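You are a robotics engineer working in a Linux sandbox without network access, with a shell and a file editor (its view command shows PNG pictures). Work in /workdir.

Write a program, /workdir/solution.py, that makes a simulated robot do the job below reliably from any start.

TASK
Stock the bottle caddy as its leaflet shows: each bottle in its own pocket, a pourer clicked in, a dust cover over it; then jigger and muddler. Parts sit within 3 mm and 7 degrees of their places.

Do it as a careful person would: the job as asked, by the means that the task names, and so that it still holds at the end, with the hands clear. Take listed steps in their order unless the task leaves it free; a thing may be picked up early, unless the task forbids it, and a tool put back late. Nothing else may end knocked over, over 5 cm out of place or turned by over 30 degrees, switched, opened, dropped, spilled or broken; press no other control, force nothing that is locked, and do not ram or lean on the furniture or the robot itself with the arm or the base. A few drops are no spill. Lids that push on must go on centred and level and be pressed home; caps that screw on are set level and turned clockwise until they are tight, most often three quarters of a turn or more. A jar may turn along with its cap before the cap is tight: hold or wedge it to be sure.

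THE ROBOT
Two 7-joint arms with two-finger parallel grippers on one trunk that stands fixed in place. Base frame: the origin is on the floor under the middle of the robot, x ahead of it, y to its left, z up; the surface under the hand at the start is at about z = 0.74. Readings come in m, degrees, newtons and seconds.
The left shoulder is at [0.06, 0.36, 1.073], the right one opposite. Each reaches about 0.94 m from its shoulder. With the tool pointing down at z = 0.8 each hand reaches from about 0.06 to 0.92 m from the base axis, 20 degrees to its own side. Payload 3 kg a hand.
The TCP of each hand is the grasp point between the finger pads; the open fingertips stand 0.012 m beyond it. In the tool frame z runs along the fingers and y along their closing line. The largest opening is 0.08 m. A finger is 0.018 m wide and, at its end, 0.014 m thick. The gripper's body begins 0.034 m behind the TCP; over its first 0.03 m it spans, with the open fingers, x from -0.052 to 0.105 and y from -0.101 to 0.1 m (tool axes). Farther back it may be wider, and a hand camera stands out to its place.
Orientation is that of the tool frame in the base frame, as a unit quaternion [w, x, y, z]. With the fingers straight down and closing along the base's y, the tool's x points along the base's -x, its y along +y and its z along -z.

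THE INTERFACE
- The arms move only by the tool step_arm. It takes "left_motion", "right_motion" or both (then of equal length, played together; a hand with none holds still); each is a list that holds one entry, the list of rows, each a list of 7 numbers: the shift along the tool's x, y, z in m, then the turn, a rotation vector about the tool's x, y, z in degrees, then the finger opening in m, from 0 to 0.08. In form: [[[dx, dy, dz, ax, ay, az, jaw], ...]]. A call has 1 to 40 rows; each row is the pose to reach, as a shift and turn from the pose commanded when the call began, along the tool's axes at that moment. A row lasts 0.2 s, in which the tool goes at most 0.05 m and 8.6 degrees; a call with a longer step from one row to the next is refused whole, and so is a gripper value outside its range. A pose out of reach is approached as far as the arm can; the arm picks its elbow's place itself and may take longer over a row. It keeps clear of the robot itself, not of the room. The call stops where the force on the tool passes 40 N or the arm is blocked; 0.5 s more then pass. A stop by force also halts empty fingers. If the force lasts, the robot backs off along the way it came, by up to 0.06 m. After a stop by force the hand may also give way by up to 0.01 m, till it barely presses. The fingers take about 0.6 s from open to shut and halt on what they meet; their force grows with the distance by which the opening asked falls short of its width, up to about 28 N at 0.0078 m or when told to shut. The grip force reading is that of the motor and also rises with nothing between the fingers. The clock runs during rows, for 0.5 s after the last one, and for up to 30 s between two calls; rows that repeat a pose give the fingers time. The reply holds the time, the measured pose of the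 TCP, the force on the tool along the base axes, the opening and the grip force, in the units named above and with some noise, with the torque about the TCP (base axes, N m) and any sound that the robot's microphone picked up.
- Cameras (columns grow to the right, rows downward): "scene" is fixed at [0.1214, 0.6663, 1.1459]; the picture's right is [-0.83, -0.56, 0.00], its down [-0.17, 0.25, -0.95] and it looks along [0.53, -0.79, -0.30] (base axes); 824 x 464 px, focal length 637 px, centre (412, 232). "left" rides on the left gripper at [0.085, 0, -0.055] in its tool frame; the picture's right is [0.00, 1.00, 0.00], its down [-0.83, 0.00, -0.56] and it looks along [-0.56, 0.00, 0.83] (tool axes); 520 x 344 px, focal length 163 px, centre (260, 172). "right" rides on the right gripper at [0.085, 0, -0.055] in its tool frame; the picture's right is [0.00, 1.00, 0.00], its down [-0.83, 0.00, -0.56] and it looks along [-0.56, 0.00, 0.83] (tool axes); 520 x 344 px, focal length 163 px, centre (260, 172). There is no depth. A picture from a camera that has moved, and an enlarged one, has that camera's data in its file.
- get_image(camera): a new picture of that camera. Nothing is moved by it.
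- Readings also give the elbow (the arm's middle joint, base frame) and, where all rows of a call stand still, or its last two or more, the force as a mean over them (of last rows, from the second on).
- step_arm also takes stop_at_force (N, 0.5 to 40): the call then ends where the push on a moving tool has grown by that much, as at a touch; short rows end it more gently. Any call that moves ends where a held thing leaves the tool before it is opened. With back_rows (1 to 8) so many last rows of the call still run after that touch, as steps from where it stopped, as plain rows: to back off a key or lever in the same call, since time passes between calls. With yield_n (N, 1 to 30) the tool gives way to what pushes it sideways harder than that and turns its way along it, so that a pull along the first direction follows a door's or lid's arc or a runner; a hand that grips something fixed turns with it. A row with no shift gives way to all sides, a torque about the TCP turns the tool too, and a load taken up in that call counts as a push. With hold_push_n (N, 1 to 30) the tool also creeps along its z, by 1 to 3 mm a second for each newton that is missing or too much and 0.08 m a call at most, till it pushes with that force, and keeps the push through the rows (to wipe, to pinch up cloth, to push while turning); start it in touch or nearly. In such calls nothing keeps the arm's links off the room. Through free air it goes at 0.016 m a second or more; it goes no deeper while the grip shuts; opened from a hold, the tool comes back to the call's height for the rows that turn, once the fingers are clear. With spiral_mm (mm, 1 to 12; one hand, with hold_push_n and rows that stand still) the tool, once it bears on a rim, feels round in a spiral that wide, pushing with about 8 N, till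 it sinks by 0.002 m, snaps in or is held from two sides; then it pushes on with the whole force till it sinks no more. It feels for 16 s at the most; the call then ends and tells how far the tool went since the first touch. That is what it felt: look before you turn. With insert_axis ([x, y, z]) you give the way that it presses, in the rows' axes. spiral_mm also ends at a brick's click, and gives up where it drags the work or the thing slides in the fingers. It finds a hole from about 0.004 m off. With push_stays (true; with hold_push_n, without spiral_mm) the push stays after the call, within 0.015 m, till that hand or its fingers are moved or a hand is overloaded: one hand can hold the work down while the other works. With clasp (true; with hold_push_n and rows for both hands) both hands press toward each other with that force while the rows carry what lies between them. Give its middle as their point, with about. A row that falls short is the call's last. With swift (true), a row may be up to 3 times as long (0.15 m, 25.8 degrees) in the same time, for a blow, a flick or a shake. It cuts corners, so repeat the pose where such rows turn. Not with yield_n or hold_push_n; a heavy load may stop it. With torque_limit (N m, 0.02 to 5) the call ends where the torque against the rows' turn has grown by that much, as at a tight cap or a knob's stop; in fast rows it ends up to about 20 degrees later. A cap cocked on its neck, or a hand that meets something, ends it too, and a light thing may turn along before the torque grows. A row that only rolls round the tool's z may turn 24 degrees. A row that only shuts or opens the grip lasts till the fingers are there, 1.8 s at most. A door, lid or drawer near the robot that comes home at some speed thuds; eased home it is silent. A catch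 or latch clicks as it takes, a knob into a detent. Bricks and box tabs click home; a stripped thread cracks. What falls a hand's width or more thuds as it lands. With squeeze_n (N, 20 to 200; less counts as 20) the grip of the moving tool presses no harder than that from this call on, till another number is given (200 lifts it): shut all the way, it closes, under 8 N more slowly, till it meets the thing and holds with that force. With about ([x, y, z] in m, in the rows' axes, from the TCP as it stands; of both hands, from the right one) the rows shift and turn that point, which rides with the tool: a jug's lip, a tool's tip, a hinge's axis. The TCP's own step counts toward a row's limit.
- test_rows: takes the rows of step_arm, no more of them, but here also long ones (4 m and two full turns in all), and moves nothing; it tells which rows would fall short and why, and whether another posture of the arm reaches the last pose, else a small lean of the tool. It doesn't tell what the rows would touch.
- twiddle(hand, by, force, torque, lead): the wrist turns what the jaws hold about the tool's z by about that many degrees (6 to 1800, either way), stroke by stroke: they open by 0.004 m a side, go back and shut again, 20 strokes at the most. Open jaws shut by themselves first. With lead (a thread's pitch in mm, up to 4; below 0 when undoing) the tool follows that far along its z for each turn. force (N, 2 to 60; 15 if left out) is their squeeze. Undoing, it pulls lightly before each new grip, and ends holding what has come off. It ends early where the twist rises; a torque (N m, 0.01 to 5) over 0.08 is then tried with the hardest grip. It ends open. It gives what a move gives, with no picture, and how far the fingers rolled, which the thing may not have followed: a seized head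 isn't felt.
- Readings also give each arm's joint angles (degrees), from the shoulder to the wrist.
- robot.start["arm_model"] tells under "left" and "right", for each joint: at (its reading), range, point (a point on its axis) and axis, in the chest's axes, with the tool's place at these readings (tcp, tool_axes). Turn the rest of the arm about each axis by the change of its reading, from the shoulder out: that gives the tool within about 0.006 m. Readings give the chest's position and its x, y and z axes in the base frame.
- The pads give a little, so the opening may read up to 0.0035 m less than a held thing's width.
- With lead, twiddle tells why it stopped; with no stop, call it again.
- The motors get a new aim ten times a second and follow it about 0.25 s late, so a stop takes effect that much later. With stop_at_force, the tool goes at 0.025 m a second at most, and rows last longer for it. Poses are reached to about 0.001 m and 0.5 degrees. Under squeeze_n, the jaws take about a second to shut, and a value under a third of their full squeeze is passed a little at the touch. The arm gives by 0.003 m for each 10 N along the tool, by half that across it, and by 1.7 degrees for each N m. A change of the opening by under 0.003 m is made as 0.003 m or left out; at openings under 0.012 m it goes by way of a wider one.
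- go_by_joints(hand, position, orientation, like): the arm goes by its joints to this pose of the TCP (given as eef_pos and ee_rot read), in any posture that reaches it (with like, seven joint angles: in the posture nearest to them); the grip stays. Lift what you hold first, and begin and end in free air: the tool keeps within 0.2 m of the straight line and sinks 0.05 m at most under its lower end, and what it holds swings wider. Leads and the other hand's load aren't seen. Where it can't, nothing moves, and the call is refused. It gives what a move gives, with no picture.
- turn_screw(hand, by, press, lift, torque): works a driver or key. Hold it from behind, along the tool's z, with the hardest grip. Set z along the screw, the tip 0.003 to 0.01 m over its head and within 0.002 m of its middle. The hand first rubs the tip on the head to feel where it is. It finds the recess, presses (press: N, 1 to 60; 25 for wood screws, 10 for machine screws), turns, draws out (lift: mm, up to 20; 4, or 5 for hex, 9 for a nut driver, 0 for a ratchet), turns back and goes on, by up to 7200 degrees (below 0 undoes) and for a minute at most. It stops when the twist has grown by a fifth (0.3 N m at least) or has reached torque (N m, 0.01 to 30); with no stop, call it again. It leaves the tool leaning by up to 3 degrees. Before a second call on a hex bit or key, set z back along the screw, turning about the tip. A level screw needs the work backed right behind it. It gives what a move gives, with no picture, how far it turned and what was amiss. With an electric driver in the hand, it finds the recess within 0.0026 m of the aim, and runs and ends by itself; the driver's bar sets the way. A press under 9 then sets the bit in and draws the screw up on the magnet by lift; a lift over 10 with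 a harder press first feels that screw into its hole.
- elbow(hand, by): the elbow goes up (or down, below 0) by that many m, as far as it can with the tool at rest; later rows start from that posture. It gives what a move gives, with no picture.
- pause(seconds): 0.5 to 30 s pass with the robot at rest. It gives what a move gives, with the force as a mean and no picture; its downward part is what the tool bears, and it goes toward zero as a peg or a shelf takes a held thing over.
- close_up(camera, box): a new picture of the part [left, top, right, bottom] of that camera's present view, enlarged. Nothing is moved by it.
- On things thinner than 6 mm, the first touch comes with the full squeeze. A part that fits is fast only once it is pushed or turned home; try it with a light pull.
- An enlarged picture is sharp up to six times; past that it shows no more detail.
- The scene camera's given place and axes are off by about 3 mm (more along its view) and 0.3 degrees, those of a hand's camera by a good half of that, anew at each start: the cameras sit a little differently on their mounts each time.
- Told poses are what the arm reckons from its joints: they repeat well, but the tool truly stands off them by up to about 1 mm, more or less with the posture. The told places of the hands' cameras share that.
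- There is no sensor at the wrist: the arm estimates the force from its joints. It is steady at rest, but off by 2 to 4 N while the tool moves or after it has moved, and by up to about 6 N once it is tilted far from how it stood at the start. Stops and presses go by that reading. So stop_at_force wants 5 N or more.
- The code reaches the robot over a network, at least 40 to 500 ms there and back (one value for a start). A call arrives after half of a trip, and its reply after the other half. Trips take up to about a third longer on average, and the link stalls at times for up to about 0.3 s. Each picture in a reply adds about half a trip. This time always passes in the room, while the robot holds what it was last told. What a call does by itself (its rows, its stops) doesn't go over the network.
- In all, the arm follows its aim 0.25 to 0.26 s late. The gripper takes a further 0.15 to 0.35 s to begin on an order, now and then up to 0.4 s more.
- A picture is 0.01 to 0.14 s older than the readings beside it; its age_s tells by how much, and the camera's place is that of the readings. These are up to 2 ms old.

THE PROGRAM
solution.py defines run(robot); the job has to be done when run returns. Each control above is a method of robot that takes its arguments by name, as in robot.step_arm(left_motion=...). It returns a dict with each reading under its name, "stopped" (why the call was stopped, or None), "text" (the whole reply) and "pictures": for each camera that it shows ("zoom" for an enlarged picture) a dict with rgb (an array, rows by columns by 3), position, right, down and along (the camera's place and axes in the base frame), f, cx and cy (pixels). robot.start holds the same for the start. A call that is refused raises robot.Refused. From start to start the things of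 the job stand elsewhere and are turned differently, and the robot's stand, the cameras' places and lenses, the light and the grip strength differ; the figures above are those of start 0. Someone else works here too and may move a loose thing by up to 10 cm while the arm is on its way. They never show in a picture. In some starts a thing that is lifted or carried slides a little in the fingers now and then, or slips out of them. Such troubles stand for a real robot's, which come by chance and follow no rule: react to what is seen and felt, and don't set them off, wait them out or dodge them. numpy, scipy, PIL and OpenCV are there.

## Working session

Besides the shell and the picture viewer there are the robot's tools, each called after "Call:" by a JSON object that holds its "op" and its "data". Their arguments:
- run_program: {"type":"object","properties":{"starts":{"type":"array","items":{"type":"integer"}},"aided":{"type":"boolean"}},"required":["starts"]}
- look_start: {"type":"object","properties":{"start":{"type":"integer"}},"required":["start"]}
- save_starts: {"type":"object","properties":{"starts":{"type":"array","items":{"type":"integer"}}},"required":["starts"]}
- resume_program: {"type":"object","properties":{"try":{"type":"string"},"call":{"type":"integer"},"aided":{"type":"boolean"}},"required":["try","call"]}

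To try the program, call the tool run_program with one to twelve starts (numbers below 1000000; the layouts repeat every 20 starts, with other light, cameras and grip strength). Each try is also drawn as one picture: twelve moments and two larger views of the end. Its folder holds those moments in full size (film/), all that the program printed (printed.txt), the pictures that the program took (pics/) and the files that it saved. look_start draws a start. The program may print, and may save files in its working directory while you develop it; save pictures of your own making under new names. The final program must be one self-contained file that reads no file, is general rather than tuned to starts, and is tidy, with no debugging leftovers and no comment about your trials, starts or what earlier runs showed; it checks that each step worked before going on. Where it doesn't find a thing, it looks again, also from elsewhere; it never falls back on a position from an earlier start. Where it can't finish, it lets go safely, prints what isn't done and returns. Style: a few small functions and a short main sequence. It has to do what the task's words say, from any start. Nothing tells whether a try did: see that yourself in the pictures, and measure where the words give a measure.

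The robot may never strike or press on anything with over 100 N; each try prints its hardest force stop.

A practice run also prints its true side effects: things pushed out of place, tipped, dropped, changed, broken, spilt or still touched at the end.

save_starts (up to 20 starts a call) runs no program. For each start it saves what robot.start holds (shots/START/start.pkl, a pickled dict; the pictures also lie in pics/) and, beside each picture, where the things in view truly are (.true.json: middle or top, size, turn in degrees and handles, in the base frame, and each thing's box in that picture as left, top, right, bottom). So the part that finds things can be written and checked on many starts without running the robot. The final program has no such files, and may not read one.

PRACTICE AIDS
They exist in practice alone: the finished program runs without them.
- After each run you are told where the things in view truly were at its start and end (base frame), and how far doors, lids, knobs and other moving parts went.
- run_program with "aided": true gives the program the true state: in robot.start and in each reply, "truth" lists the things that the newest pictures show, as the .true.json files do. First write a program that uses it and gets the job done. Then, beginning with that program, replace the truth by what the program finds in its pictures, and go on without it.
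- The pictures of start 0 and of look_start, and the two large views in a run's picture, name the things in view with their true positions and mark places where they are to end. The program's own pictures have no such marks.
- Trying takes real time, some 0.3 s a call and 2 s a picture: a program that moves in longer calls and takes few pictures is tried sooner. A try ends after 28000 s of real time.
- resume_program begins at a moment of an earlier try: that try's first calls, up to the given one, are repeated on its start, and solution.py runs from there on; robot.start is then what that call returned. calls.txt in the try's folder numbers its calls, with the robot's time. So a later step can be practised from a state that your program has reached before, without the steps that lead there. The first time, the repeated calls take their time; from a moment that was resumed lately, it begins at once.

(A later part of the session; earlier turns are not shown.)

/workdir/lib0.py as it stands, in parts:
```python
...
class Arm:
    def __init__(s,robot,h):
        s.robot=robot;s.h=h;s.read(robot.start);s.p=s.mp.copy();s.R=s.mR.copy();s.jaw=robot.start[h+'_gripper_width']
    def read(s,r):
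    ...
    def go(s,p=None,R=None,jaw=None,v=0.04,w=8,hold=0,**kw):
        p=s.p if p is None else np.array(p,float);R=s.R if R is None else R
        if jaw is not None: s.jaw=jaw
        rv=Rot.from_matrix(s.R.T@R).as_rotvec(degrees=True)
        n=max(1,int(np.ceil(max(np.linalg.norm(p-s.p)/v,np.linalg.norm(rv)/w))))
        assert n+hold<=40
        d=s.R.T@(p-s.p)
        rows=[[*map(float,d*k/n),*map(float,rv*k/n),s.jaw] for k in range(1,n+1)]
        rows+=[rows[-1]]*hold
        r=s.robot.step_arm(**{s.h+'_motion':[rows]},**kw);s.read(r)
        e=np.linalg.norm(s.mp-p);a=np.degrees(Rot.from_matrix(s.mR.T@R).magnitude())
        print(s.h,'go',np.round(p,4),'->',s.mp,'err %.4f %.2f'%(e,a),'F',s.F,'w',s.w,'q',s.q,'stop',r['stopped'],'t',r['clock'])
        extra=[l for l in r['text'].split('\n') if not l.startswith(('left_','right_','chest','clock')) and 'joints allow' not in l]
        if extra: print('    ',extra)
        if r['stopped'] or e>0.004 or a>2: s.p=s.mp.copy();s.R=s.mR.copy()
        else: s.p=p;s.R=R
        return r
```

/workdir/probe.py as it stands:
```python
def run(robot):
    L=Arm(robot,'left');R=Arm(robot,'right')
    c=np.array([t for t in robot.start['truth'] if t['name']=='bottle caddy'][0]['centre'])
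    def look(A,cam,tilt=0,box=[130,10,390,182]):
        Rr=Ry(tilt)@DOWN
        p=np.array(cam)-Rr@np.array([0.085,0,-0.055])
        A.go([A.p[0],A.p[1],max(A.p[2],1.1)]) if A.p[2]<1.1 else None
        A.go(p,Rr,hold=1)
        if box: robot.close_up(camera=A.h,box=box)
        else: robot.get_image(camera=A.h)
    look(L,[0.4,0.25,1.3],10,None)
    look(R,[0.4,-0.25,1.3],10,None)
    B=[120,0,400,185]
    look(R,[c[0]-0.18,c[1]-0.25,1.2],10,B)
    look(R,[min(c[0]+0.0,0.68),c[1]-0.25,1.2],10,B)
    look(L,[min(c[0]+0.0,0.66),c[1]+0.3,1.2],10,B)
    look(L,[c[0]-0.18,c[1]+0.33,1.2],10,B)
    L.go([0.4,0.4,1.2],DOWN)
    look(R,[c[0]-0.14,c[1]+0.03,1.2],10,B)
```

Call:
{"op": "run_program", "data": {"starts": [20,21,22,23,24,25,26,27,28,29], "aided": true}}

```text
start 20: the program ran to its end; ended at 22 s after 17 calls; force stops 0; side effects: none; picture: runs/005_start20/film.png
truly, at the start (base frame, m): bottle caddy middle [0.592, -0.16, 0.765], turned -90.0 degrees; white rum bottle middle [0.752, 0.222, 0.82], turned 124.0 degrees; dust cover middle [0.462, -0.141, 0.77], turned -12.0 degrees; cacao liqueur bottle middle [0.663, 0.102, 0.82], turned -60.0 degrees; dust cover middle [0.481, -0.298, 0.77], turned -10.0 degrees; banana liqueur bottle middle [0.547, 0.073, 0.82], turned 111.0 degrees; dust cover middle [0.676, -0.505, 0.77], turned -34.0 degrees; blue curacao bottle middle [0.401, -0.04, 0.82], turned 56.0 degrees; dust cover middle [0.406, -0.189, 0.77], turned 71.0 degrees; brass jigger middle [0.432, 0.122, 0.777], turned -76.0 degrees; beech muddler middle [0.6, -0.403, 0.817], turned -82.0 degrees; pourer middle [0.421, -0.529, 0.752], turned 146.0 degrees; pourer middle [0.379, -0.371, 0.752], turned -21.0 degrees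; pourer middle [0.387, -0.298, 0.752], turned 168.0 degrees; pourer middle [0.599, -0.521, 0.752], turned -171.0 degrees; pourer drying block middle [0.54, -0.411, 0.76], turned -82.0 degrees
truly, at the end (base frame, m): bottle caddy middle [0.592, -0.16, 0.765], turned -90.0 degrees; white rum bottle middle [0.752, 0.222, 0.82], turned 124.0 degrees; dust cover middle [0.462, -0.141, 0.77], turned -12.0 degrees; cacao liqueur bottle middle [0.663, 0.102, 0.82], turned -60.0 degrees; dust cover middle [0.481, -0.298, 0.77], turned -10.0 degrees; banana liqueur bottle middle [0.547, 0.073, 0.82], turned 111.0 degrees; dust cover middle [0.676, -0.505, 0.77], turned -34.0 degrees; blue curacao bottle middle [0.401, -0.04, 0.82], turned 56.0 degrees; dust cover middle [0.406, -0.189, 0.77], turned 71.0 degrees; brass jigger middle [0.432, 0.122, 0.777], turned -76.0 degrees; beech muddler middle [0.6, -0.403, 0.817], turned -82.0 degrees; pourer middle [0.421, -0.529, 0.752], turned 146.0 degrees; pourer middle [0.379, -0.371, 0.752], turned -21.0 degrees; pourer middle [0.387, -0.298, 0.752], turned 168.0 degrees; pourer middle [0.599, -0.521, 0.752], turned -171.0 degrees; caddy leaflet middle [0.787, -0.178, 0.873], turned -89.0 degrees
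left go [0.5316 0.0276 1.1   ] -> [0.5316 0.0274 1.0998] err 0.0003 0.00 F [-0.8 -0.5 -1.3] w 0.0799 q [ 27.7   3.9   7.7 109.4  -0.6  66.7  35.6] stop None t 1.0
left go [0.4742 0.25   1.2311] -> [0.4738 0.2504 1.2312] err 0.0006 0.26 F [-0.7 -0.8 -0.1] w 0.0799 q [ 17.8 -17.1  -3.5 111.7   1.4  94.9  14.4] stop None t 3.3
right go [ 0.4857 -0.3243  1.1   ] -> [ 0.4855 -0.3246  1.1006] err 0.0007 0.11 F [0.1 0.4 0. ] w 0.0799 q [ 1.000e-01 -2.250e+01  4.300e+00  1.376e+02  1.800e+00  6.470e+01
  3.300e+00] stop None t 4.9
right go [ 0.4742 -0.25    1.2311] -> [ 0.4737 -0.2504  1.2319] err 0.0010 0.29 F [ 0.4  1.2 -1.3] w 0.0799 q [  3.1 -17.3   8.8 111.7   4.7  95.1  11.5] stop None t 6.7
right go [ 0.4862 -0.41    1.1311] -> [ 0.4862 -0.4111  1.1312] err 0.0011 0.32 F [ 1.1  1.3 -0.4] w 0.0799 q [ -3.8 -16.6  -2.3 126.   -1.5  80.7  -5.4] stop None t 8.8
right go [ 0.6662 -0.41    1.1311] -> [ 0.6662 -0.4101  1.1307] err 0.0004 0.26 F [ 1.  -0.2  0.3] w 0.0799 q [-3.1 15.7 -1.7 87.2 -0.2 87.1 -4.5] stop None t 11.2
left go [0.6662 0.14   1.1311] -> [0.666  0.1395 1.131 ] err 0.0005 0.29 F [-0.8 -1.2 -0.4] w 0.0799 q [19.5 23.  -0.7 76.5  3.4 90.  18.4] stop None t 13.9
left go [0.4862 0.17   1.1311] -> [0.4858 0.1696 1.1306] err 0.0007 0.29 F [-0.2 -0.7 -1.2] w 0.0799 q [ 21.1 -10.6   1.4 120.    4.   79.8  21.2] stop None t 16.1
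left go [0.4 0.4 1.2] -> [0.4002 0.3989 1.1996] err 0.0012 0.26 F [-0.9  0.4 -2. ] w 0.0799 q [ 12.  -40.7 -13.4 135.9  -8.7  84.    2.5] stop None t 19.2
right go [ 0.5262 -0.13    1.1311] -> [ 0.5258 -0.1299  1.1311] err 0.0004 0.29 F [ 1.4  0.8 -0.2] w 0.0799 q [ 12.6  -1.5  12.  109.8   4.6  80.7  23.6] stop None t 21.7

start 21: the program ran to its end; ended at 22 s after 17 calls; force stops 0; side effects: none; picture: runs/005_start21/film.png
truly, at the start (base frame, m): bottle caddy middle [0.792, -0.16, 0.765], turned -90.0 degrees; white rum bottle middle [0.925, 0.165, 0.82], turned -104.0 degrees; dust cover middle [0.662, -0.06, 0.77], turned 165.0 degrees; cacao liqueur bottle middle [0.724, 0.059, 0.82], turned -50.0 degrees; dust cover middle [0.677, -0.147, 0.77], turned 56.0 degrees; banana liqueur bottle middle [0.595, 0.128, 0.82], turned -84.0 degrees; dust cover middle [0.627, -0.413, 0.77], turned 4.0 degrees; blue curacao bottle middle [0.62, 0.054, 0.82], turned 180.0 degrees; dust cover middle [0.598, -0.16, 0.77], turned -88.0 degrees; brass jigger middle [0.611, -0.326, 0.777], turned 26.0 degrees; beech muddler middle [0.851, -0.435, 0.817], turned -88.0 degrees; pourer middle [0.872, -0.529, 0.752], turned 85.0 degrees; pourer middle [0.664, -0.501, 0.752], turned -56.0 degrees; pourer middle [0.942, -0.412, 0.752], turned -158.0 degrees; pourer middle [0.684, -0.289, 0.752], turned -109.0 degrees; red nozzle middle [0.64, 0.51, 0.751], turned -90.0 degrees
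truly, at the end (base frame, m): bottle caddy middle [0.792, -0.16, 0.765], turned -90.0 degrees; white rum bottle middle [0.925, 0.165, 0.82], turned -104.0 degrees; dust cover middle [0.662, -0.06, 0.77], turned 165.0 degrees; cacao liqueur bottle middle [0.724, 0.059, 0.82], turned -50.0 degrees; dust cover middle [0.677, -0.147, 0.77], turned 56.0 degrees; banana liqueur bottle middle [0.595, 0.128, 0.82], turned -84.0 degrees; dust cover middle [0.627, -0.413, 0.77], turned 4.0 degrees; blue curacao bottle middle [0.62, 0.054, 0.82], turned 180.0 degrees; dust cover middle [0.598, -0.16, 0.77], turned -88.0 degrees; brass jigger middle [0.611, -0.326, 0.777], turned 26.0 degrees; beech muddler middle [0.851, -0.435, 0.817], turned -88.0 degrees; pourer middle [0.872, -0.529, 0.752], turned 85.0 degrees; pourer middle [0.664, -0.501, 0.752], turned -56.0 degrees; pourer middle [0.942, -0.412, 0.752], turned -158.0 degrees; pourer middle [0.684, -0.289, 0.752], turned -109.0 degrees; caddy leaflet middle [0.99, -0.148, 0.873], turned -87.0 degrees
left go [0.4454 0.5261 1.1   ] -> [0.4461 0.5257 1.1   ] err 0.0008 0.11 F [ 2.5 -1.5 -1.3] w 0.08 q [-2.290e+01 -2.360e+01 -3.000e-01  1.388e+02 -1.000e-01  6.480e+01
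 -2.310e+01] stop None t 1.0
left go [0.4742 0.25   1.2311] -> [0.4746 0.2492 1.2307] err 0.0010 0.32 F [-0.6  0.6  1. ] w 0.08 q [-10.4 -18.1  20.1 111.5   7.8  95.4   8.5] stop None t 3.5
right go [ 0.4987 -0.4121  1.1   ] -> [ 0.4982 -0.4127  1.1   ] err 0.0008 0.11 F [ 0.2  0.5 -1.9] w 0.08 q [ -7.7 -19.7   0.8 135.3   0.3  64.3  -7.2] stop None t 5.0
right go [ 0.4742 -0.25    1.2311] -> [ 0.4738 -0.2499  1.2315] err 0.0006 0.29 F [ 0.3 -0.2 -0.4] w 0.08 q [ -0.6 -17.5  12.  111.7   5.3  95.1  10.8] stop None t 7.1
right go [ 0.6862 -0.41    1.1311] -> [ 0.6855 -0.4107  1.131 ] err 0.0010 0.26 F [ 0.4 -0.5 -0.2] w 0.08 q [-7.7 19.6  4.1 81.5 -2.  88.8 -3.3] stop None t 9.9
right go [ 0.7542 -0.41    1.1311] -> [ 0.7531 -0.411   1.1307] err 0.0015 0.26 F [ 1.7  1.  -0.7] w 0.08 q [-6.1 37.9  3.9 52.9 -2.9 99.2 -2.9] stop None t 11.3
left go [0.7342 0.14   1.1311] -> [0.7345 0.1399 1.1307] err 0.0005 0.32 F [ 0.8 -0.9  1. ] w 0.08 q [  6.9  45.3  22.6  42.6 -11.8 103.4  22.9] stop None t 14.0
left go [0.6862 0.17   1.1311] -> [0.6857 0.17   1.1311] err 0.0005 0.15 F [ 1.4 -1.2 -0.3] w 0.08 q [-4.  27.6 27.5 72.8 -8.6 91.8 22.4] stop None t 15.7
left go [0.4 0.4 1.2] -> [0.4013 0.3997 1.1997] err 0.0014 0.20 F [ 1.2 -1.1 -0.5] w 0.08 q [-19.1 -39.6   9.1 135.7   5.7  83.7 -12.8] stop None t 19.3
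right go [ 0.7262 -0.13    1.1311] -> [ 0.7262 -0.1307  1.131 ] err 0.0007 0.26 F [ 1.  -0.8  0.1] w 0.08 q [ 13.5  41.2   8.8  47.6  -2.4 100.8  20.6] stop None t 21.9

start 22: the program ran to its end; ended at 23 s after 17 calls; force stops 0; side effects: none; picture: runs/005_start22/film.png
truly, at the start (base frame, m): bottle caddy middle [0.648, -0.097, 0.765], turned -87.0 degrees; white rum bottle middle [0.624, 0.192, 0.82], turned 2.0 degrees; dust cover middle [0.514, -0.084, 0.77], turned -98.0 degrees; cacao liqueur bottle middle [0.505, 0.01, 0.82], turned -61.0 degrees; dust cover middle [0.459, -0.181, 0.77], turned -27.0 degrees; banana liqueur bottle middle [0.47, 0.085, 0.82], turned 82.0 degrees; dust cover middle [0.82, -0.348, 0.77], turned 116.0 degrees; blue curacao bottle middle [0.698, 0.125, 0.82], turned 106.0 degrees; dust cover middle [0.503, -0.258, 0.77], turned -74.0 degrees; brass jigger middle [0.495, 0.212, 0.777], turned -135.0 degrees; beech muddler middle [0.695, -0.365, 0.817], turned -90.0 degrees; pourer middle [0.421, -0.436, 0.752], turned -12.0 degrees; pourer middle [0.429, -0.381, 0.752], turned -64.0 degrees; pourer middle [0.541, -0.328, 0.753], turned -154.0 degrees; pourer middle [0.637, -0.467, 0.752], turned 98.0 degrees; cream charger middle [0.59, 0.33, 0.782], turned -90.0 degrees
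truly, at the end (base frame, m): bottle caddy middle [0.648, -0.097, 0.765], turned -87.0 degrees; white rum bottle middle [0.624, 0.192, 0.82], turned 2.0 degrees; dust cover middle [0.514, -0.084, 0.77], turned -98.0 degrees; cacao liqueur bottle middle [0.505, 0.01, 0.82], turned -61.0 degrees; dust cover middle [0.459, -0.181, 0.77], turned -27.0 degrees; banana liqueur bottle middle [0.47, 0.085, 0.82], turned 82.0 degrees; dust cover middle [0.82, -0.348, 0.77], turned 116.0 degrees; blue curacao bottle middle [0.698, 0.125, 0.82], turned 106.0 degrees; dust cover middle [0.503, -0.258, 0.77], turned -74.0 degrees; brass jigger middle [0.495, 0.212, 0.777], turned -135.0 degrees; beech muddler middle [0.695, -0.365, 0.817], turned -90.0 degrees; pourer middle [0.421, -0.436, 0.752], turned -12.0 degrees; pourer middle [0.429, -0.381, 0.752], turned -64.0 degrees; pourer middle [0.541, -0.328, 0.753], turned -154.0 degrees; pourer middle [0.637, -0.467, 0.752], turned 98.0 degrees; caddy leaflet middle [0.844, -0.092, 0.873], turned -91.0 degrees
left go [0.572  0.1029 1.1   ] -> [0.5714 0.1025 1.1003] err 0.0008 0.16 F [ 0.9  0.3 -0.3] w 0.0799 q [ 20.2   3.    6.6 110.4  -0.4  66.5  27. ] stop None t 1.2
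left go [0.4742 0.25   1.2311] -> [0.4741 0.25   1.2309] err 0.0002 0.16 F [ 1.1 -1.3  1. ] w 0.0799 q [ 14.3 -17.   -0.6 111.7   2.3  94.9  13.7] stop None t 3.6
right go [ 0.4714 -0.3486  1.1   ] -> [ 0.4711 -0.3486  1.0998] err 0.0004 0.00 F [ 0.4 -0.2 -1.6] w 0.0799 q [  0.3 -25.2   1.1 140.2   0.5  65.    1.1] stop None t 5.0
right go [ 0.4742 -0.25    1.2311] -> [ 0.4741 -0.2505  1.2313] err 0.0006 0.26 F [-0.5  0.7 -0.6] w 0.0799 q [  4.4 -17.2   7.7 111.7   4.3  95.1  11.9] stop None t 7.0
right go [ 0.5422 -0.347   1.1311] -> [ 0.5425 -0.3473  1.1302] err 0.0010 0.26 F [ 1.4  1.  -0.7] w 0.0799 q [ -0.3  -7.3   1.5 116.3   0.5  81.    1.4] stop None t 9.2
right go [ 0.7222 -0.347   1.1311] -> [ 0.7224 -0.3474  1.1315] err 0.0006 0.23 F [-0.4 -0.1  0.6] w 0.0799 q [ 0.  27.9  1.4 68.9 -0.4 93.2  1.6] stop None t 11.6
left go [0.7222 0.203  1.1311] -> [0.7219 0.2026 1.1312] err 0.0005 0.16 F [0.8 0.7 0. ] w 0.0799 q [13.  32.5 -0.6 61.5  2.6 95.6 12.5] stop None t 14.5
left go [0.5422 0.233  1.1311] -> [0.542  0.2327 1.1305] err 0.0007 0.17 F [2.7 0.3 0.3] w 0.0799 q [ 1.370e+01 -4.700e+00  1.000e-01  1.135e+02  2.500e+00  8.080e+01
  1.320e+01] stop None t 16.8
left go [0.4 0.4 1.2] -> [0.4002 0.3999 1.1996] err 0.0005 0.28 F [ 1.5 -0.2  0.6] w 0.0799 q [  7.3 -40.1 -10.  136.   -6.7  83.8   0.2] stop None t 19.9
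right go [ 0.5822 -0.067   1.1311] -> [ 0.582  -0.0673  1.1311] err 0.0003 0.29 F [0.5 0.6 0.1] w 0.0799 q [17.3 13.  11.8 91.5  2.3 84.4 28.8] stop None t 22.6

start 23: the program ran to its end; ended at 22 s after 17 calls; force stops 0; side effects: none; picture: runs/005_start23/film.png
truly, at the start (base frame, m): bottle caddy middle [0.655, -0.107, 0.765], turned -91.0 degrees; white rum bottle middle [0.434, 0.075, 0.82], turned -137.0 degrees; dust cover middle [0.434, -0.339, 0.77], turned 152.0 degrees; cacao liqueur bottle middle [0.554, 0.102, 0.82], turned -93.0 degrees; dust cover middle [0.476, -0.202, 0.77], turned -38.0 degrees; banana liqueur bottle middle [0.667, 0.17, 0.82], turned -61.0 degrees; dust cover middle [0.42, -0.206, 0.77], turned -102.0 degrees; blue curacao bottle middle [0.513, -0.077, 0.82], turned 135.0 degrees; dust cover middle [0.759, -0.418, 0.77], turned 80.0 degrees; brass jigger middle [0.517, 0.196, 0.777], turned 156.0 degrees; beech muddler middle [0.63, -0.376, 0.817], turned -81.0 degrees; pourer middle [0.63, -0.436, 0.762], turned 113.0 degrees; pourer middle [0.423, -0.266, 0.752], turned 36.0 degrees; pourer middle [0.532, -0.484, 0.752], turned -177.0 degrees; pourer middle [0.531, -0.231, 0.752], turned 108.0 degrees; cream charger middle [0.51, 0.33, 0.782], turned -90.0 degrees
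truly, at the end (base frame, m): bottle caddy middle [0.655, -0.107, 0.765], turned -91.0 degrees; white rum bottle middle [0.434, 0.075, 0.82], turned -137.0 degrees; dust cover middle [0.434, -0.339, 0.77], turned 152.0 degrees; cacao liqueur bottle middle [0.554, 0.102, 0.82], turned -93.0 degrees; dust cover middle [0.476, -0.202, 0.77], turned -38.0 degrees; banana liqueur bottle middle [0.667, 0.17, 0.82], turned -61.0 degrees; dust cover middle [0.42, -0.206, 0.77], turned -102.0 degrees; blue curacao bottle middle [0.513, -0.077, 0.82], turned 135.0 degrees; dust cover middle [0.759, -0.418, 0.77], turned 80.0 degrees; brass jigger middle [0.517, 0.196, 0.777], turned 156.0 degrees; beech muddler middle [0.63, -0.376, 0.817], turned -81.0 degrees; pourer middle [0.63, -0.436, 0.762], turned 113.0 degrees; pourer middle [0.423, -0.266, 0.752], turned 36.0 degrees; pourer middle [0.532, -0.484, 0.752], turned -177.0 degrees; pourer middle [0.531, -0.231, 0.752], turned 108.0 degrees; caddy leaflet middle [0.844, -0.11, 0.873], turned -90.0 degrees
left go [0.5149 0.1847 1.1   ] -> [0.5146 0.1844 1.1007] err 0.0008 0.00 F [ 0.7 -0.4 -0.5] w 0.0799 q [ 15.8 -11.6   5.  127.2   1.1  64.4  20.2] stop None t 1.1
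left go [0.4742 0.25   1.2311] -> [0.4741 0.2494 1.2315] err 0.0007 0.48 F [ 1.2 -0.2 -1.5] w 0.0799 q [ 13.2 -17.1   0.6 111.8   2.3  94.7  13.6] stop None t 2.8
right go [ 0.6087 -0.2898  1.1   ] -> [ 0.6083 -0.29    1.0999] err 0.0005 0.11 F [-1.1 -0.1 -0.6] w 0.0799 q [  5.3  -0.4   2.  114.6   0.   65.6   7.2] stop None t 4.4
right go [ 0.4742 -0.25    1.2311] -> [ 0.4733 -0.2497  1.2313] err 0.0009 0.17 F [-1.5 -0.9  0.8] w 0.0799 q [  8.  -17.1   4.8 111.8   3.6  94.9  12.5] stop None t 6.4
right go [ 0.5492 -0.357   1.1311] -> [ 0.5494 -0.3573  1.1311] err 0.0004 0.12 F [-1.3 -0.7 -0.7] w 0.0799 q [ 2.700e+00 -6.100e+00 -2.300e+00  1.149e+02 -1.000e-01  8.120e+01
  5.000e-01] stop None t 8.8
right go [ 0.7292 -0.357   1.1311] -> [ 0.729  -0.3569  1.1311] err 0.0002 0.15 F [-0.1 -1.  -0.7] w 0.0799 q [ 1.8 29.6 -2.3 66.2  1.2 94.3 -0.3] stop None t 11.2
left go [0.7292 0.193  1.1311] -> [0.7294 0.1921 1.1309] err 0.0009 0.41 F [ 1.9 -1.  -0.3] w 0.0799 q [12.9 35.5  1.  56.7  1.5 97.3 13.6] stop None t 14.1
left go [0.5492 0.223  1.1311] -> [0.5486 0.2226 1.1309] err 0.0007 0.35 F [ 2.6 -0.3 -1. ] w 0.0799 q [ 13.1  -3.2   1.7 111.8   2.4  81.   14.1] stop None t 16.6
left go [0.4 0.4 1.2] -> [0.3996 0.3997 1.2002] err 0.0005 0.53 F [ 1.3 -1.5 -1.2] w 0.0799 q [  6.2 -40.2  -9.5 136.   -5.8  83.7  -0.7] stop None t 19.2
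right go [ 0.5892 -0.077   1.1311] -> [ 0.5891 -0.0769  1.1313] err 0.0003 0.02 F [-0.8 -0.9 -0.1] w 0.0799 q [19.6 13.3  8.  90.9  2.8 84.8 27.1] stop None t 21.8

start 24: the program ran to its end; ended at 21 s after 17 calls; force stops 0; side effects: none; picture: runs/005_start24/film.png
truly, at the start (base frame, m): bottle caddy middle [0.546, -0.111, 0.765], turned -89.0 degrees; white rum bottle middle [0.542, 0.113, 0.82], turned 10.0 degrees; dust cover middle [0.448, 0.16, 0.77], turned 2.0 degrees; cacao liqueur bottle middle [0.649, 0.148, 0.82], turned 163.0 degrees; dust cover middle [0.419, -0.186, 0.77], turned 179.0 degrees; banana liqueur bottle middle [0.547, 0.223, 0.82], turned -12.0 degrees; dust cover middle [0.382, -0.343, 0.77], turned 152.0 degrees; blue curacao bottle middle [0.348, -0.188, 0.82], turned 169.0 degrees; dust cover middle [0.565, -0.443, 0.77], turned -164.0 degrees; brass jigger middle [0.364, 0.18, 0.777], turned 104.0 degrees; beech muddler middle [0.589, -0.35, 0.817], turned -94.0 degrees; pourer middle [0.412, -0.044, 0.752], turned -44.0 degrees; pourer middle [0.445, -0.13, 0.752], turned -130.0 degrees; pourer middle [0.449, -0.448, 0.752], turned -166.0 degrees; pourer middle [0.663, -0.431, 0.752], turned 172.0 degrees; pourer drying block middle [0.529, -0.346, 0.76], turned -94.0 degrees
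truly, at the end (base frame, m): bottle caddy middle [0.546, -0.111, 0.765], turned -89.0 degrees; white rum bottle middle [0.542, 0.113, 0.82], turned 10.0 degrees; dust cover middle [0.448, 0.16, 0.77], turned 2.0 degrees; cacao liqueur bottle middle [0.649, 0.148, 0.82], turned 163.0 degrees; dust cover middle [0.419, -0.186, 0.77], turned 179.0 degrees; banana liqueur bottle middle [0.547, 0.223, 0.82], turned -12.0 degrees; dust cover middle [0.382, -0.343, 0.77], turned 152.0 degrees; blue curacao bottle middle [0.348, -0.188, 0.82], turned 169.0 degrees; dust cover middle [0.565, -0.443, 0.77], turned -164.0 degrees; brass jigger middle [0.364, 0.18, 0.777], turned 104.0 degrees; beech muddler middle [0.589, -0.35, 0.817], turned -94.0 degrees; pourer middle [0.412, -0.044, 0.752], turned -44.0 degrees; pourer middle [0.445, -0.13, 0.752], turned -130.0 degrees; pourer middle [0.449, -0.448, 0.752], turned -166.0 degrees; pourer middle [0.663, -0.431, 0.752], turned 172.0 degrees; caddy leaflet middle [0.744, -0.11, 0.873], turned -90.0 degrees
left go [0.6661 0.119  1.1   ] -> [0.6657 0.119  1.1006] err 0.0007 0.11 F [-1.2 -1.6 -1. ] w 0.08 q [17.3 17.4  5.1 90.9 -1.7 71.7 22.7] stop None t 1.2
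left go [0.4742 0.25   1.2311] -> [0.4739 0.2493 1.2319] err 0.0011 0.29 F [-1.5 -2.3  0.2] w 0.08 q [ 12.3 -16.9   1.2 111.6   2.8  95.   13.3] stop None t 3.5
right go [ 0.5251 -0.2848  1.1   ] -> [ 0.5248 -0.2851  1.1005] err 0.0007 0.00 F [-0.7 -0.9 -1.2] w 0.08 q [  4.3 -14.5   4.6 130.2   1.3  64.2   7.9] stop None t 5.2
right go [ 0.4742 -0.25    1.2311] -> [ 0.4738 -0.2512  1.2311] err 0.0013 0.21 F [ 0.   0.2 -0.9] w 0.08 q [  6.  -17.1   6.3 111.8   4.   95.   11.8] stop None t 7.0
right go [ 0.4402 -0.361   1.1311] -> [ 0.4403 -0.3619  1.1307] err 0.0010 0.26 F [ 0.   0.  -0.7] w 0.08 q [ 1.400e+00 -2.540e+01 -1.500e+00  1.339e+02 -5.000e-01  8.150e+01
  1.000e-01] stop None t 8.9
right go [ 0.6202 -0.361   1.1311] -> [ 0.6202 -0.3611  1.1302] err 0.0009 0.27 F [ 0.1 -1.  -1.2] w 0.08 q [ 1.4  6.5 -1.6 99.7  0.3 83.8 -0.4] stop None t 11.1
left go [0.6202 0.189  1.1311] -> [0.6203 0.1884 1.131 ] err 0.0006 0.26 F [-1.2 -0.9 -1. ] w 0.08 q [13.3 11.   3.  93.8  2.3 84.8 15.8] stop None t 13.5
left go [0.4402 0.219  1.1311] -> [0.4394 0.2185 1.1312] err 0.0009 0.21 F [-1.  -3.1  0. ] w 0.08 q [ 14.1 -21.4   4.2 130.4   4.7  80.4  16.6] stop None t 15.6
left go [0.4 0.4 1.2] -> [0.3997 0.4005 1.1999] err 0.0006 0.26 F [-1.6 -2.1 -0.4] w 0.08 q [  6.6 -40.2  -9.8 136.   -6.2  83.7  -0.2] stop None t 17.6
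right go [ 0.4802 -0.081   1.1311] -> [ 0.48   -0.0814  1.1315] err 0.0006 0.26 F [-0.1  0.5  0. ] w 0.08 q [ 16.6  -4.7  14.4 113.4   6.5  79.8  29.2] stop None t 20.2

start 25: the program ran to its end; ended at 22 s after 17 calls; force stops 0; side effects: none; picture: runs/005_start25/film.png
truly, at the start (base frame, m): bottle caddy middle [0.533, -0.132, 0.765], turned -98.0 degrees; white rum bottle middle [0.393, 0.228, 0.82], turned 32.0 degrees; dust cover middle [0.392, -0.179, 0.77], turned 119.0 degrees; cacao liqueur bottle middle [0.396, 0.125, 0.82], turned 49.0 degrees; dust cover middle [0.358, -0.344, 0.77], turned -142.0 degrees; banana liqueur bottle middle [0.655, 0.212, 0.82], turned 125.0 degrees; dust cover middle [0.457, -0.474, 0.77], turned -26.0 degrees; blue curacao bottle middle [0.363, 0.024, 0.82], turned 147.0 degrees; dust cover middle [0.353, -0.476, 0.77], turned 104.0 degrees; brass jigger middle [0.508, 0.142, 0.777], turned -59.0 degrees; beech muddler middle [0.583, -0.371, 0.817], turned -86.0 degrees; pourer middle [0.319, -0.211, 0.752], turned -82.0 degrees; pourer middle [0.396, -0.407, 0.753], turned -167.0 degrees; pourer middle [0.637, -0.43, 0.752], turned 110.0 degrees; pourer middle [0.537, -0.479, 0.752], turned 179.0 degrees; cream charger middle [0.53, 0.33, 0.782], turned -90.0 degrees
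truly, at the end (base frame, m): bottle caddy middle [0.533, -0.132, 0.765], turned -98.0 degrees; white rum bottle middle [0.393, 0.228, 0.82], turned 32.0 degrees; dust cover middle [0.392, -0.179, 0.77], turned 119.0 degrees; cacao liqueur bottle middle [0.396, 0.125, 0.82], turned 49.0 degrees; dust cover middle [0.358, -0.344, 0.77], turned -142.0 degrees; banana liqueur bottle middle [0.655, 0.212, 0.82], turned 125.0 degrees; dust cover middle [0.457, -0.474, 0.77], turned -26.0 degrees; blue curacao bottle middle [0.363, 0.024, 0.82], turned 147.0 degrees; dust cover middle [0.353, -0.476, 0.77], turned 104.0 degrees; brass jigger middle [0.508, 0.142, 0.777], turned -59.0 degrees; beech muddler middle [0.583, -0.371, 0.817], turned -86.0 degrees; pourer middle [0.319, -0.211, 0.752], turned -82.0 degrees; pourer middle [0.396, -0.407, 0.753], turned -167.0 degrees; pourer middle [0.637, -0.43, 0.752], turned 110.0 degrees; pourer middle [0.537, -0.479, 0.752], turned 179.0 degrees; caddy leaflet middle [0.746, -0.123, 0.873], turned -91.0 degrees
left go [0.5445 0.0952 1.1   ] -> [0.5442 0.0949 1.1001] err 0.0004 0.00 F [ 0.9 -0.7 -2.9] w 0.08 q [ 21.3  -0.5   7.4 114.7   0.   65.7  28.7] stop None t 1.1
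left go [0.4742 0.25   1.2311] -> [0.4738 0.2491 1.2314] err 0.0010 0.29 F [ 0.5 -2.4 -1.3] w 0.08 q [ 15.  -17.   -1.  111.7   2.2  94.8  13.9] stop None t 3.2
right go [ 0.4994 -0.4374  1.1   ] -> [ 0.4993 -0.4379  1.1   ] err 0.0005 0.11 F [ 2.2 -2.1 -1.5] w 0.08 q [-9.900e+00 -1.890e+01 -1.000e-01  1.345e+02 -1.000e-01  6.430e+01
 -1.010e+01] stop None t 4.5
right go [ 0.4742 -0.25    1.2311] -> [ 0.4742 -0.2501  1.2311] err 0.0001 0.35 F [ 1.2 -1.8  0.9] w 0.08 q [ -1.5 -17.5  12.8 111.7   5.4  95.1  10.4] stop None t 6.7
right go [ 0.4272 -0.382   1.1311] -> [ 0.4273 -0.3822  1.1312] err 0.0003 0.02 F [ 2.1 -1.9 -0.9] w 0.08 q [ -6.4 -27.6   2.7 135.7   0.5  81.9  -4.2] stop None t 9.0
right go [ 0.6072 -0.382   1.1311] -> [ 0.6074 -0.3819  1.1309] err 0.0003 0.16 F [ 1.5 -1.9 -1.3] w 0.08 q [ -5.8   4.3   3.8 102.5  -0.7  83.3  -2. ] stop None t 11.4
left go [0.6072 0.168  1.1311] -> [0.6069 0.1674 1.131 ] err 0.0007 0.17 F [ 0.2 -1.6 -1.2] w 0.08 q [16.7  9.7  1.8 95.6  2.9 84.2 17.8] stop None t 13.9
left go [0.4272 0.198  1.1311] -> [0.4269 0.1975 1.1315] err 0.0007 0.21 F [ 0.7 -0.4 -1.3] w 0.08 q [ 17.9 -22.2   3.7 131.2   5.   80.2  19.9] stop None t 16.2
left go [0.4 0.4 1.2] -> [0.3997 0.4001 1.2007] err 0.0008 0.26 F [ 0.1 -0.7 -1.8] w 0.08 q [  9.5 -40.4 -11.8 135.8  -7.5  84.1   1.2] stop None t 18.6
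right go [ 0.4672 -0.102   1.1311] -> [ 0.4669 -0.1021  1.1312] err 0.0003 0.16 F [ 1.6 -2.8 -1.3] w 0.08 q [  9.4  -8.8  19.8 117.5   7.8  79.8  26.7] stop None t 21.3

start 26: the program ran to its end; ended at 20 s after 17 calls; force stops 0; side effects: none; picture: runs/005_start26/film.png
truly, at the start (base frame, m): bottle caddy middle [0.522, -0.101, 0.765], turned -93.0 degrees; white rum bottle middle [0.54, 0.168, 0.82], turned 58.0 degrees; dust cover middle [0.388, -0.18, 0.77], turned -13.0 degrees; cacao liqueur bottle middle [0.457, 0.17, 0.82], turned 62.0 degrees; dust cover middle [0.391, -0.241, 0.77], turned -110.0 degrees; banana liqueur bottle middle [0.39, 0.007, 0.82], turned 8.0 degrees; dust cover middle [0.395, -0.087, 0.77], turned -90.0 degrees; blue curacao bottle middle [0.375, 0.206, 0.82], turned 145.0 degrees; dust cover middle [0.349, -0.472, 0.77], turned 33.0 degrees; brass jigger middle [0.643, 0.18, 0.777], turned -135.0 degrees; beech muddler middle [0.595, -0.365, 0.817], turned -90.0 degrees; pourer middle [0.427, -0.411, 0.752], turned 85.0 degrees; pourer middle [0.565, -0.289, 0.752], turned -175.0 degrees; pourer middle [0.324, -0.416, 0.752], turned -22.0 degrees; pourer middle [0.61, -0.461, 0.752], turned 42.0 degrees; caddy leaflet middle [0.743, -0.112, 0.873], turned -92.0 degrees
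truly, at the end (base frame, m): bottle caddy middle [0.522, -0.101, 0.765], turned -93.0 degrees; white rum bottle middle [0.54, 0.168, 0.82], turned 58.0 degrees; dust cover middle [0.388, -0.18, 0.77], turned -13.0 degrees; cacao liqueur bottle middle [0.457, 0.17, 0.82], turned 62.0 degrees; dust cover middle [0.391, -0.241, 0.77], turned -110.0 degrees; banana liqueur bottle middle [0.39, 0.007, 0.82], turned 8.0 degrees; dust cover middle [0.395, -0.087, 0.77], turned -90.0 degrees; blue curacao bottle middle [0.375, 0.206, 0.82], turned 145.0 degrees; dust cover middle [0.349, -0.472, 0.77], turned 33.0 degrees; brass jigger middle [0.643, 0.18, 0.777], turned -135.0 degrees; beech muddler middle [0.595, -0.365, 0.817], turned -90.0 degrees; pourer middle [0.427, -0.411, 0.752], turned 85.0 degrees; pourer middle [0.565, -0.289, 0.752], turned -175.0 degrees; pourer middle [0.324, -0.416, 0.752], turned -22.0 degrees; pourer middle [0.61, -0.461, 0.752], turned 42.0 degrees; caddy leaflet middle [0.743, -0.112, 0.873], turned -92.0 degrees
left go [0.5056 0.1233 1.1   ] -> [0.5054 0.1235 1.0996] err 0.0005 0.00 F [-0.8 -0.5 -0.7] w 0.08 q [ 21.   -8.7   6.7 124.2   1.1  64.5  27.1] stop None t 1.2
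left go [0.4742 0.25   1.2311] -> [0.474  0.25   1.2313] err 0.0003 0.12 F [-1.7 -0.6  0.1] w 0.08 q [ 15.6 -16.8  -1.5 111.6   2.   95.   14.2] stop None t 3.1
right go [ 0.5745 -0.2428  1.1   ] -> [ 0.5747 -0.2429  1.1002] err 0.0003 0.11 F [ 0.   0.1 -0.2] w 0.08 q [  8.   -4.7   4.7 119.7   0.4  64.9  12.5] stop None t 4.6
right go [ 0.4742 -0.25    1.2311] -> [ 0.474  -0.2501  1.2313] err 0.0003 0.13 F [ 1.3 -0.1 -0.4] w 0.08 q [  8.4 -17.1   4.4 111.7   3.5  94.9  12.6] stop None t 6.5
right go [ 0.4162 -0.351   1.1311] -> [ 0.4164 -0.3514  1.1309] err 0.0005 0.17 F [0.6 0.1 1.8] w 0.08 q [  4.2 -29.9  -2.5 137.6  -0.8  82.1   2.3] stop None t 8.4
right go [ 0.5962 -0.351   1.1311] -> [ 0.5963 -0.351   1.131 ] err 0.0002 0.13 F [ 0.5 -0.6 -0.3] w 0.08 q [  4.    2.1  -3.2 105.3   0.3  82.5   0.8] stop None t 10.7
left go [0.5962 0.199  1.1311] -> [0.5961 0.1989 1.1304] err 0.0007 0.19 F [ 0.3 -0.8  0.1] w 0.08 q [ 16.1   6.2  -0.3 100.1   2.7  83.4  15.3] stop None t 13.0
left go [0.4162 0.229  1.1311] -> [0.416  0.2287 1.1308] err 0.0004 0.16 F [-0.7 -0.7 -1. ] w 0.08 q [ 16.9 -25.9   1.5 134.4   3.8  81.   17.4] stop None t 15.1
left go [0.4 0.4 1.2] -> [0.4001 0.4001 1.1998] err 0.0002 0.43 F [-0.6 -1.8 -0.6] w 0.08 q [  9.5 -40.4 -11.8 135.8  -7.5  84.1   0.9] stop None t 17.1
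right go [ 0.4562 -0.071   1.1311] -> [ 0.4554 -0.0708  1.1314] err 0.0008 0.13 F [ 1.7 -0.9 -1. ] w 0.08 q [ 18.9  -7.4  14.4 116.4   7.3  79.2  31.2] stop None t 19.5

start 27: the program ran to its end; ended at 26 s after 17 calls; force stops 0; side effects: none; picture: runs/005_start27/film.png
truly, at the start (base frame, m): bottle caddy middle [0.745, -0.096, 0.765], turned -87.0 degrees; white rum bottle middle [0.771, 0.13, 0.82], turned 67.0 degrees; dust cover middle [0.622, -0.034, 0.77], turned 75.0 degrees; cacao liqueur bottle middle [0.587, -0.101, 0.82], turned -65.0 degrees; dust cover middle [0.615, -0.468, 0.77], turned -98.0 degrees; banana liqueur bottle middle [0.585, 0.071, 0.82], turned 58.0 degrees; dust cover middle [0.519, -0.345, 0.77], turned 27.0 degrees; blue curacao bottle middle [0.871, 0.237, 0.82], turned -4.0 degrees; dust cover middle [0.513, -0.276, 0.77], turned -33.0 degrees; brass jigger middle [0.602, -0.266, 0.777], turned 142.0 degrees; beech muddler middle [0.759, -0.372, 0.817], turned -88.0 degrees; pourer middle [0.823, -0.485, 0.753], turned -61.0 degrees; pourer middle [0.872, -0.37, 0.752], turned -148.0 degrees; pourer middle [0.529, -0.463, 0.752], turned -71.0 degrees; pourer middle [0.765, -0.479, 0.753], turned 123.0 degrees; cream charger middle [0.61, 0.33, 0.782], turned -90.0 degrees
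truly, at the end (base frame, m): bottle caddy middle [0.745, -0.096, 0.765], turned -87.0 degrees; white rum bottle middle [0.771, 0.13, 0.82], turned 67.0 degrees; dust cover middle [0.622, -0.034, 0.77], turned 75.0 degrees; cacao liqueur bottle middle [0.587, -0.101, 0.82], turned -65.0 degrees; dust cover middle [0.615, -0.468, 0.77], turned -98.0 degrees; banana liqueur bottle middle [0.585, 0.071, 0.82], turned 58.0 degrees; dust cover middle [0.519, -0.345, 0.77], turned 27.0 degrees; blue curacao bottle middle [0.871, 0.237, 0.82], turned -4.0 degrees; dust cover middle [0.513, -0.276, 0.77], turned -33.0 degrees; brass jigger middle [0.602, -0.266, 0.777], turned 142.0 degrees; beech muddler middle [0.759, -0.372, 0.817], turned -88.0 degrees; pourer middle [0.823, -0.485, 0.753], turned -61.0 degrees; pourer middle [0.872, -0.37, 0.752], turned -148.0 degrees; pourer middle [0.529, -0.463, 0.752], turned -71.0 degrees; pourer middle [0.765, -0.479, 0.753], turned 123.0 degrees; caddy leaflet middle [0.944, -0.11, 0.873], turned -90.0 degrees
left go [0.6193 0.0394 1.1   ] -> [0.6191 0.0396 1.0996] err 0.0005 0.00 F [ 0.5  0.3 -0.6] w 0.0799 q [26.3 16.   4.  93.  -1.2 71.  30.6] stop None t 0.9
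left go [0.4742 0.25   1.2311] -> [0.4744 0.2498 1.231 ] err 0.0003 0.29 F [-0.1 -0.3  0.4] w 0.0799 q [ 17.5 -17.1  -3.2 111.8   1.6  94.7  14.5] stop None t 3.7
right go [ 0.3994 -0.3823  1.1   ] -> [ 0.399  -0.3826  1.0999] err 0.0005 0.00 F [ 0.5 -0.4  0.6] w 0.0799 q [ -3.1 -39.3  -0.6 150.6  -0.4  68.6  -3.5] stop None t 5.4
right go [ 0.4742 -0.25    1.2311] -> [ 0.4742 -0.2502  1.2306] err 0.0005 0.27 F [-1.5 -0.8  0.4] w 0.0799 q [  2.1 -17.2   9.7 111.7   4.8  95.2  11.4] stop None t 7.6
right go [ 0.6392 -0.346   1.1311] -> [ 0.639  -0.3465  1.1311] err 0.0005 0.25 F [0.3 0.2 0.8] w 0.0799 q [-2.8 10.1  4.4 94.9 -0.5 85.1  1.9] stop None t 10.6
right go [ 0.7542 -0.346   1.1311] -> [ 0.7538 -0.3466  1.1309] err 0.0007 0.25 F [-1.2  0.6 -0.2] w 0.0799 q [-1.2 37.7  4.  53.  -2.1 99.4  2.3] stop None t 12.9
left go [0.7342 0.204  1.1311] -> [0.734  0.204  1.1315] err 0.0005 0.12 F [-0.3  0.4  0.1] w 0.0799 q [14.4 36.6 -3.5 55.   4.1 98.3 11.5] stop None t 16.3
left go [0.6392 0.234  1.1311] -> [0.6388 0.2341 1.1309] err 0.0004 0.21 F [ 0.3 -0.6  0.9] w 0.0799 q [15.1 12.4 -3.9 91.8  2.8 85.5 10.6] stop None t 18.5
left go [0.4 0.4 1.2] -> [0.4015 0.3994 1.1995] err 0.0017 0.28 F [-0.2  0.7 -0.4] w 0.0799 q [  9.  -40.  -11.2 135.8  -7.4  83.9   1.1] stop None t 22.3
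right go [ 0.6792 -0.066   1.1311] -> [ 0.679  -0.0664  1.131 ] err 0.0004 0.26 F [-1.1 -0.5  0.4] w 0.0799 q [17.7 33.6 10.1 60.5 -1.1 95.3 26.8] stop None t 24.9

start 28: the program crashed; ended at 0 s after 1 calls; force stops 0; side effects: none; picture: runs/005_start28/film.png
truly, at the start (base frame, m): bottle caddy middle [0.803, -0.162, 0.765], turned -89.0 degrees; white rum bottle middle [0.968, 0.2, 0.82], turned -168.0 degrees; dust cover middle [0.67, -0.026, 0.77], turned 104.0 degrees; cacao liqueur bottle middle [0.709, 0.193, 0.82], turned -52.0 degrees; dust cover middle [0.639, -0.392, 0.77], turned -2.0 degrees; banana liqueur bottle middle [0.661, -0.138, 0.82], turned 10.0 degrees; dust cover middle [0.656, -0.511, 0.77], turned 76.0 degrees; blue curacao bottle middle [0.726, 0.054, 0.82], turned -152.0 degrees; dust cover middle [0.932, -0.444, 0.77], turned -141.0 degrees; brass jigger middle [0.607, 0.111, 0.777], turned -164.0 degrees; beech muddler middle [0.825, -0.41, 0.817], turned -97.0 degrees; pourer middle [0.625, -0.228, 0.752], turned 92.0 degrees; pourer middle [0.657, -0.483, 0.752], turned -95.0 degrees; pourer middle [0.836, -0.366, 0.762], turned -149.0 degrees; pourer middle [0.808, -0.513, 0.752], turned 66.0 degrees; red nozzle middle [0.64, 0.51, 0.751], turned -90.0 degrees
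truly, at the end (base frame, m): bottle caddy middle [0.803, -0.162, 0.765], turned -89.0 degrees; white rum bottle middle [0.968, 0.2, 0.82], turned -168.0 degrees; dust cover middle [0.67, -0.026, 0.77], turned 104.0 degrees; cacao liqueur bottle middle [0.709, 0.193, 0.82], turned -52.0 degrees; dust cover middle [0.639, -0.392, 0.77], turned -2.0 degrees; banana liqueur bottle middle [0.661, -0.138, 0.82], turned 10.0 degrees; dust cover middle [0.656, -0.511, 0.77], turned 76.0 degrees; blue curacao bottle middle [0.726, 0.054, 0.82], turned -152.0 degrees; dust cover middle [0.932, -0.444, 0.77], turned -141.0 degrees; brass jigger middle [0.607, 0.111, 0.777], turned -164.0 degrees; beech muddler middle [0.825, -0.41, 0.817], turned -97.0 degrees; pourer middle [0.625, -0.228, 0.752], turned 92.0 degrees; pourer middle [0.657, -0.483, 0.752], turned -95.0 degrees; pourer middle [0.836, -0.366, 0.762], turned -149.0 degrees; pourer middle [0.808, -0.513, 0.752], turned 66.0 degrees; red nozzle middle [0.64, 0.51, 0.751], turned -90.0 degrees
Traceback (most recent call last):
  File "solution.py", line 42, in run
    look(L,[0.4,0.25,1.3],10,None)
    ~~~~^^^^^^^^^^^^^^^^^^^^^^^^^^
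  File "solution.py", line 38, in look
    A.go([A.p[0],A.p[1],max(A.p[2],1.1)]) if A.p[2]<1.1 else None
    ~~~~^^^^^^^^^^^^^^^^^^^^^^^^^^^^^^^^^
  File "solution.py", line 24, in go
    r=s.robot.step_arm(**{s.h+'_motion':[rows]},**kw);s.read(r)
Refused: 0.0801 is not a number from 0 to 0.08

start 29: the program ran to its end; ended at 28 s after 17 calls; force stops 0; side effects: none; picture: runs/005_start29/film.png
truly, at the start (base frame, m): bottle caddy middle [0.641, -0.209, 0.765], turned -88.0 degrees; white rum bottle middle [0.529, 0.119, 0.82], turned -129.0 degrees; dust cover middle [0.506, -0.522, 0.77], turned -114.0 degrees; cacao liqueur bottle middle [0.631, 0.142, 0.82], turned 89.0 degrees; dust cover middle [0.516, -0.258, 0.77], turned -7.0 degrees; banana liqueur bottle middle [0.712, 0.148, 0.82], turned 85.0 degrees; dust cover middle [0.565, -0.569, 0.77], turned -162.0 degrees; blue curacao bottle middle [0.634, 0.04, 0.82], turned 10.0 degrees; dust cover middle [0.516, -0.194, 0.77], turned 161.0 degrees; brass jigger middle [0.436, -0.283, 0.777], turned -60.0 degrees; beech muddler middle [0.695, -0.465, 0.817], turned -90.0 degrees; pourer middle [0.48, -0.383, 0.752], turned 54.0 degrees; pourer middle [0.531, -0.396, 0.752], turned 95.0 degrees; pourer middle [0.42, -0.411, 0.752], turned 65.0 degrees; pourer middle [0.715, -0.572, 0.752], turned 121.0 degrees; cream charger middle [0.63, 0.23, 0.782], turned -90.0 degrees
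truly, at the end (base frame, m): bottle caddy middle [0.641, -0.209, 0.765], turned -88.0 degrees; white rum bottle middle [0.529, 0.119, 0.82], turned -129.0 degrees; dust cover middle [0.506, -0.522, 0.77], turned -114.0 degrees; cacao liqueur bottle middle [0.631, 0.142, 0.82], turned 89.0 degrees; dust cover middle [0.516, -0.258, 0.77], turned -7.0 degrees; banana liqueur bottle middle [0.712, 0.148, 0.82], turned 85.0 degrees; dust cover middle [0.565, -0.569, 0.77], turned -162.0 degrees; blue curacao bottle middle [0.634, 0.04, 0.82], turned 10.0 degrees; dust cover middle [0.516, -0.194, 0.77], turned 161.0 degrees; brass jigger middle [0.436, -0.283, 0.777], turned -60.0 degrees; beech muddler middle [0.695, -0.465, 0.817], turned -90.0 degrees; pourer middle [0.48, -0.383, 0.752], turned 54.0 degrees; pourer middle [0.531, -0.396, 0.752], turned 95.0 degrees; pourer middle [0.42, -0.411, 0.752], turned 65.0 degrees; pourer middle [0.715, -0.572, 0.752], turned 121.0 degrees; caddy leaflet middle [0.839, -0.164, 0.873], turned -92.0 degrees
left go [0.6294 0.005  1.1   ] -> [0.6295 0.0049 1.1002] err 0.0002 0.00 F [-0.4 -1.9 -0.1] w 0.08 q [27.2 21.4  5.8 85.3 -2.2 73.5 33.3] stop None t 1.4
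left go [0.4742 0.25   1.2311] -> [0.4739 0.2498 1.2315] err 0.0005 0.36 F [ 0.6 -1.7  0.3] w 0.08 q [ 16.3 -16.9  -2.2 111.6   1.7  95.   14.1] stop None t 4.1
right go [ 0.4517 -0.4526  1.1   ] -> [ 0.4517 -0.4529  1.1001] err 0.0003 0.11 F [ 0.4 -0.8 -0.9] w 0.08 q [-14.4 -26.9   1.  141.5   0.4  65.4 -13.9] stop None t 6.0
right go [ 0.4742 -0.25    1.2311] -> [ 0.4743 -0.25    1.2312] err 0.0002 0.15 F [-0.2 -0.3  0.2] w 0.08 q [ -5.6 -17.6  16.1 111.4   6.5  95.5   9.4] stop None t 8.5
right go [ 0.5352 -0.459   1.1311] -> [ 0.5351 -0.4595  1.1312] err 0.0005 0.19 F [-0.6 -0.2 -0.2] w 0.08 q [-14.2  -6.8   2.9 115.7  -1.5  81.1 -11. ] stop None t 11.6
right go [ 0.7152 -0.459   1.1311] -> [ 0.7152 -0.4598  1.1314] err 0.0009 0.19 F [-1.1 -0.3 -0.1] w 0.08 q [-11.   28.    4.   68.7  -3.   93.4  -7.3] stop None t 14.5
left go [0.7152 0.091  1.1311] -> [0.7155 0.0903 1.1314] err 0.0008 0.41 F [ 0.8 -1.  -0.6] w 0.08 q [ 20.4  43.2   1.8  43.7   2.3 102.4  21.9] stop None t 18.1
left go [0.5352 0.121  1.1311] -> [0.535  0.1208 1.1317] err 0.0007 0.39 F [-0.6 -1.4 -0.1] w 0.08 q [ 21.7   0.8   3.6 107.    4.   81.3  24.1] stop None t 20.9
left go [0.4 0.4 1.2] -> [0.4008 0.3999 1.2005] err 0.0009 0.26 F [ 0.6 -1.2 -0.8] w 0.08 q [ 11.1 -40.6 -13.  135.7  -8.2  84.1   2.1] stop None t 24.0
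right go [ 0.5752 -0.179   1.1311] -> [ 0.5748 -0.1794  1.1319] err 0.0010 0.19 F [-0.8  1.  -0.3] w 0.08 q [  4.1   3.6  14.5 103.5   2.4  82.5  18.1] stop None t 26.8
```

```bash
cd /workdir
sed -i "s/s.jaw=robot.start\[h+'_gripper_width'\]/s.jaw=min(0.08,robot.start[h+'_gripper_width'])/; s/        print(s.h,'go'/        log(s.h,'go'/; s/if extra: print(/if extra: log(/" lib0.py
cat >> lib0.py <<'E'
np.set_printoptions(suppress=True,linewidth=200)
def log(*a):
    with open('log.txt','a') as f: print(*a,file=f)
E
cat lib0.py probe.py > solution.py
```

```text
(no output)
```

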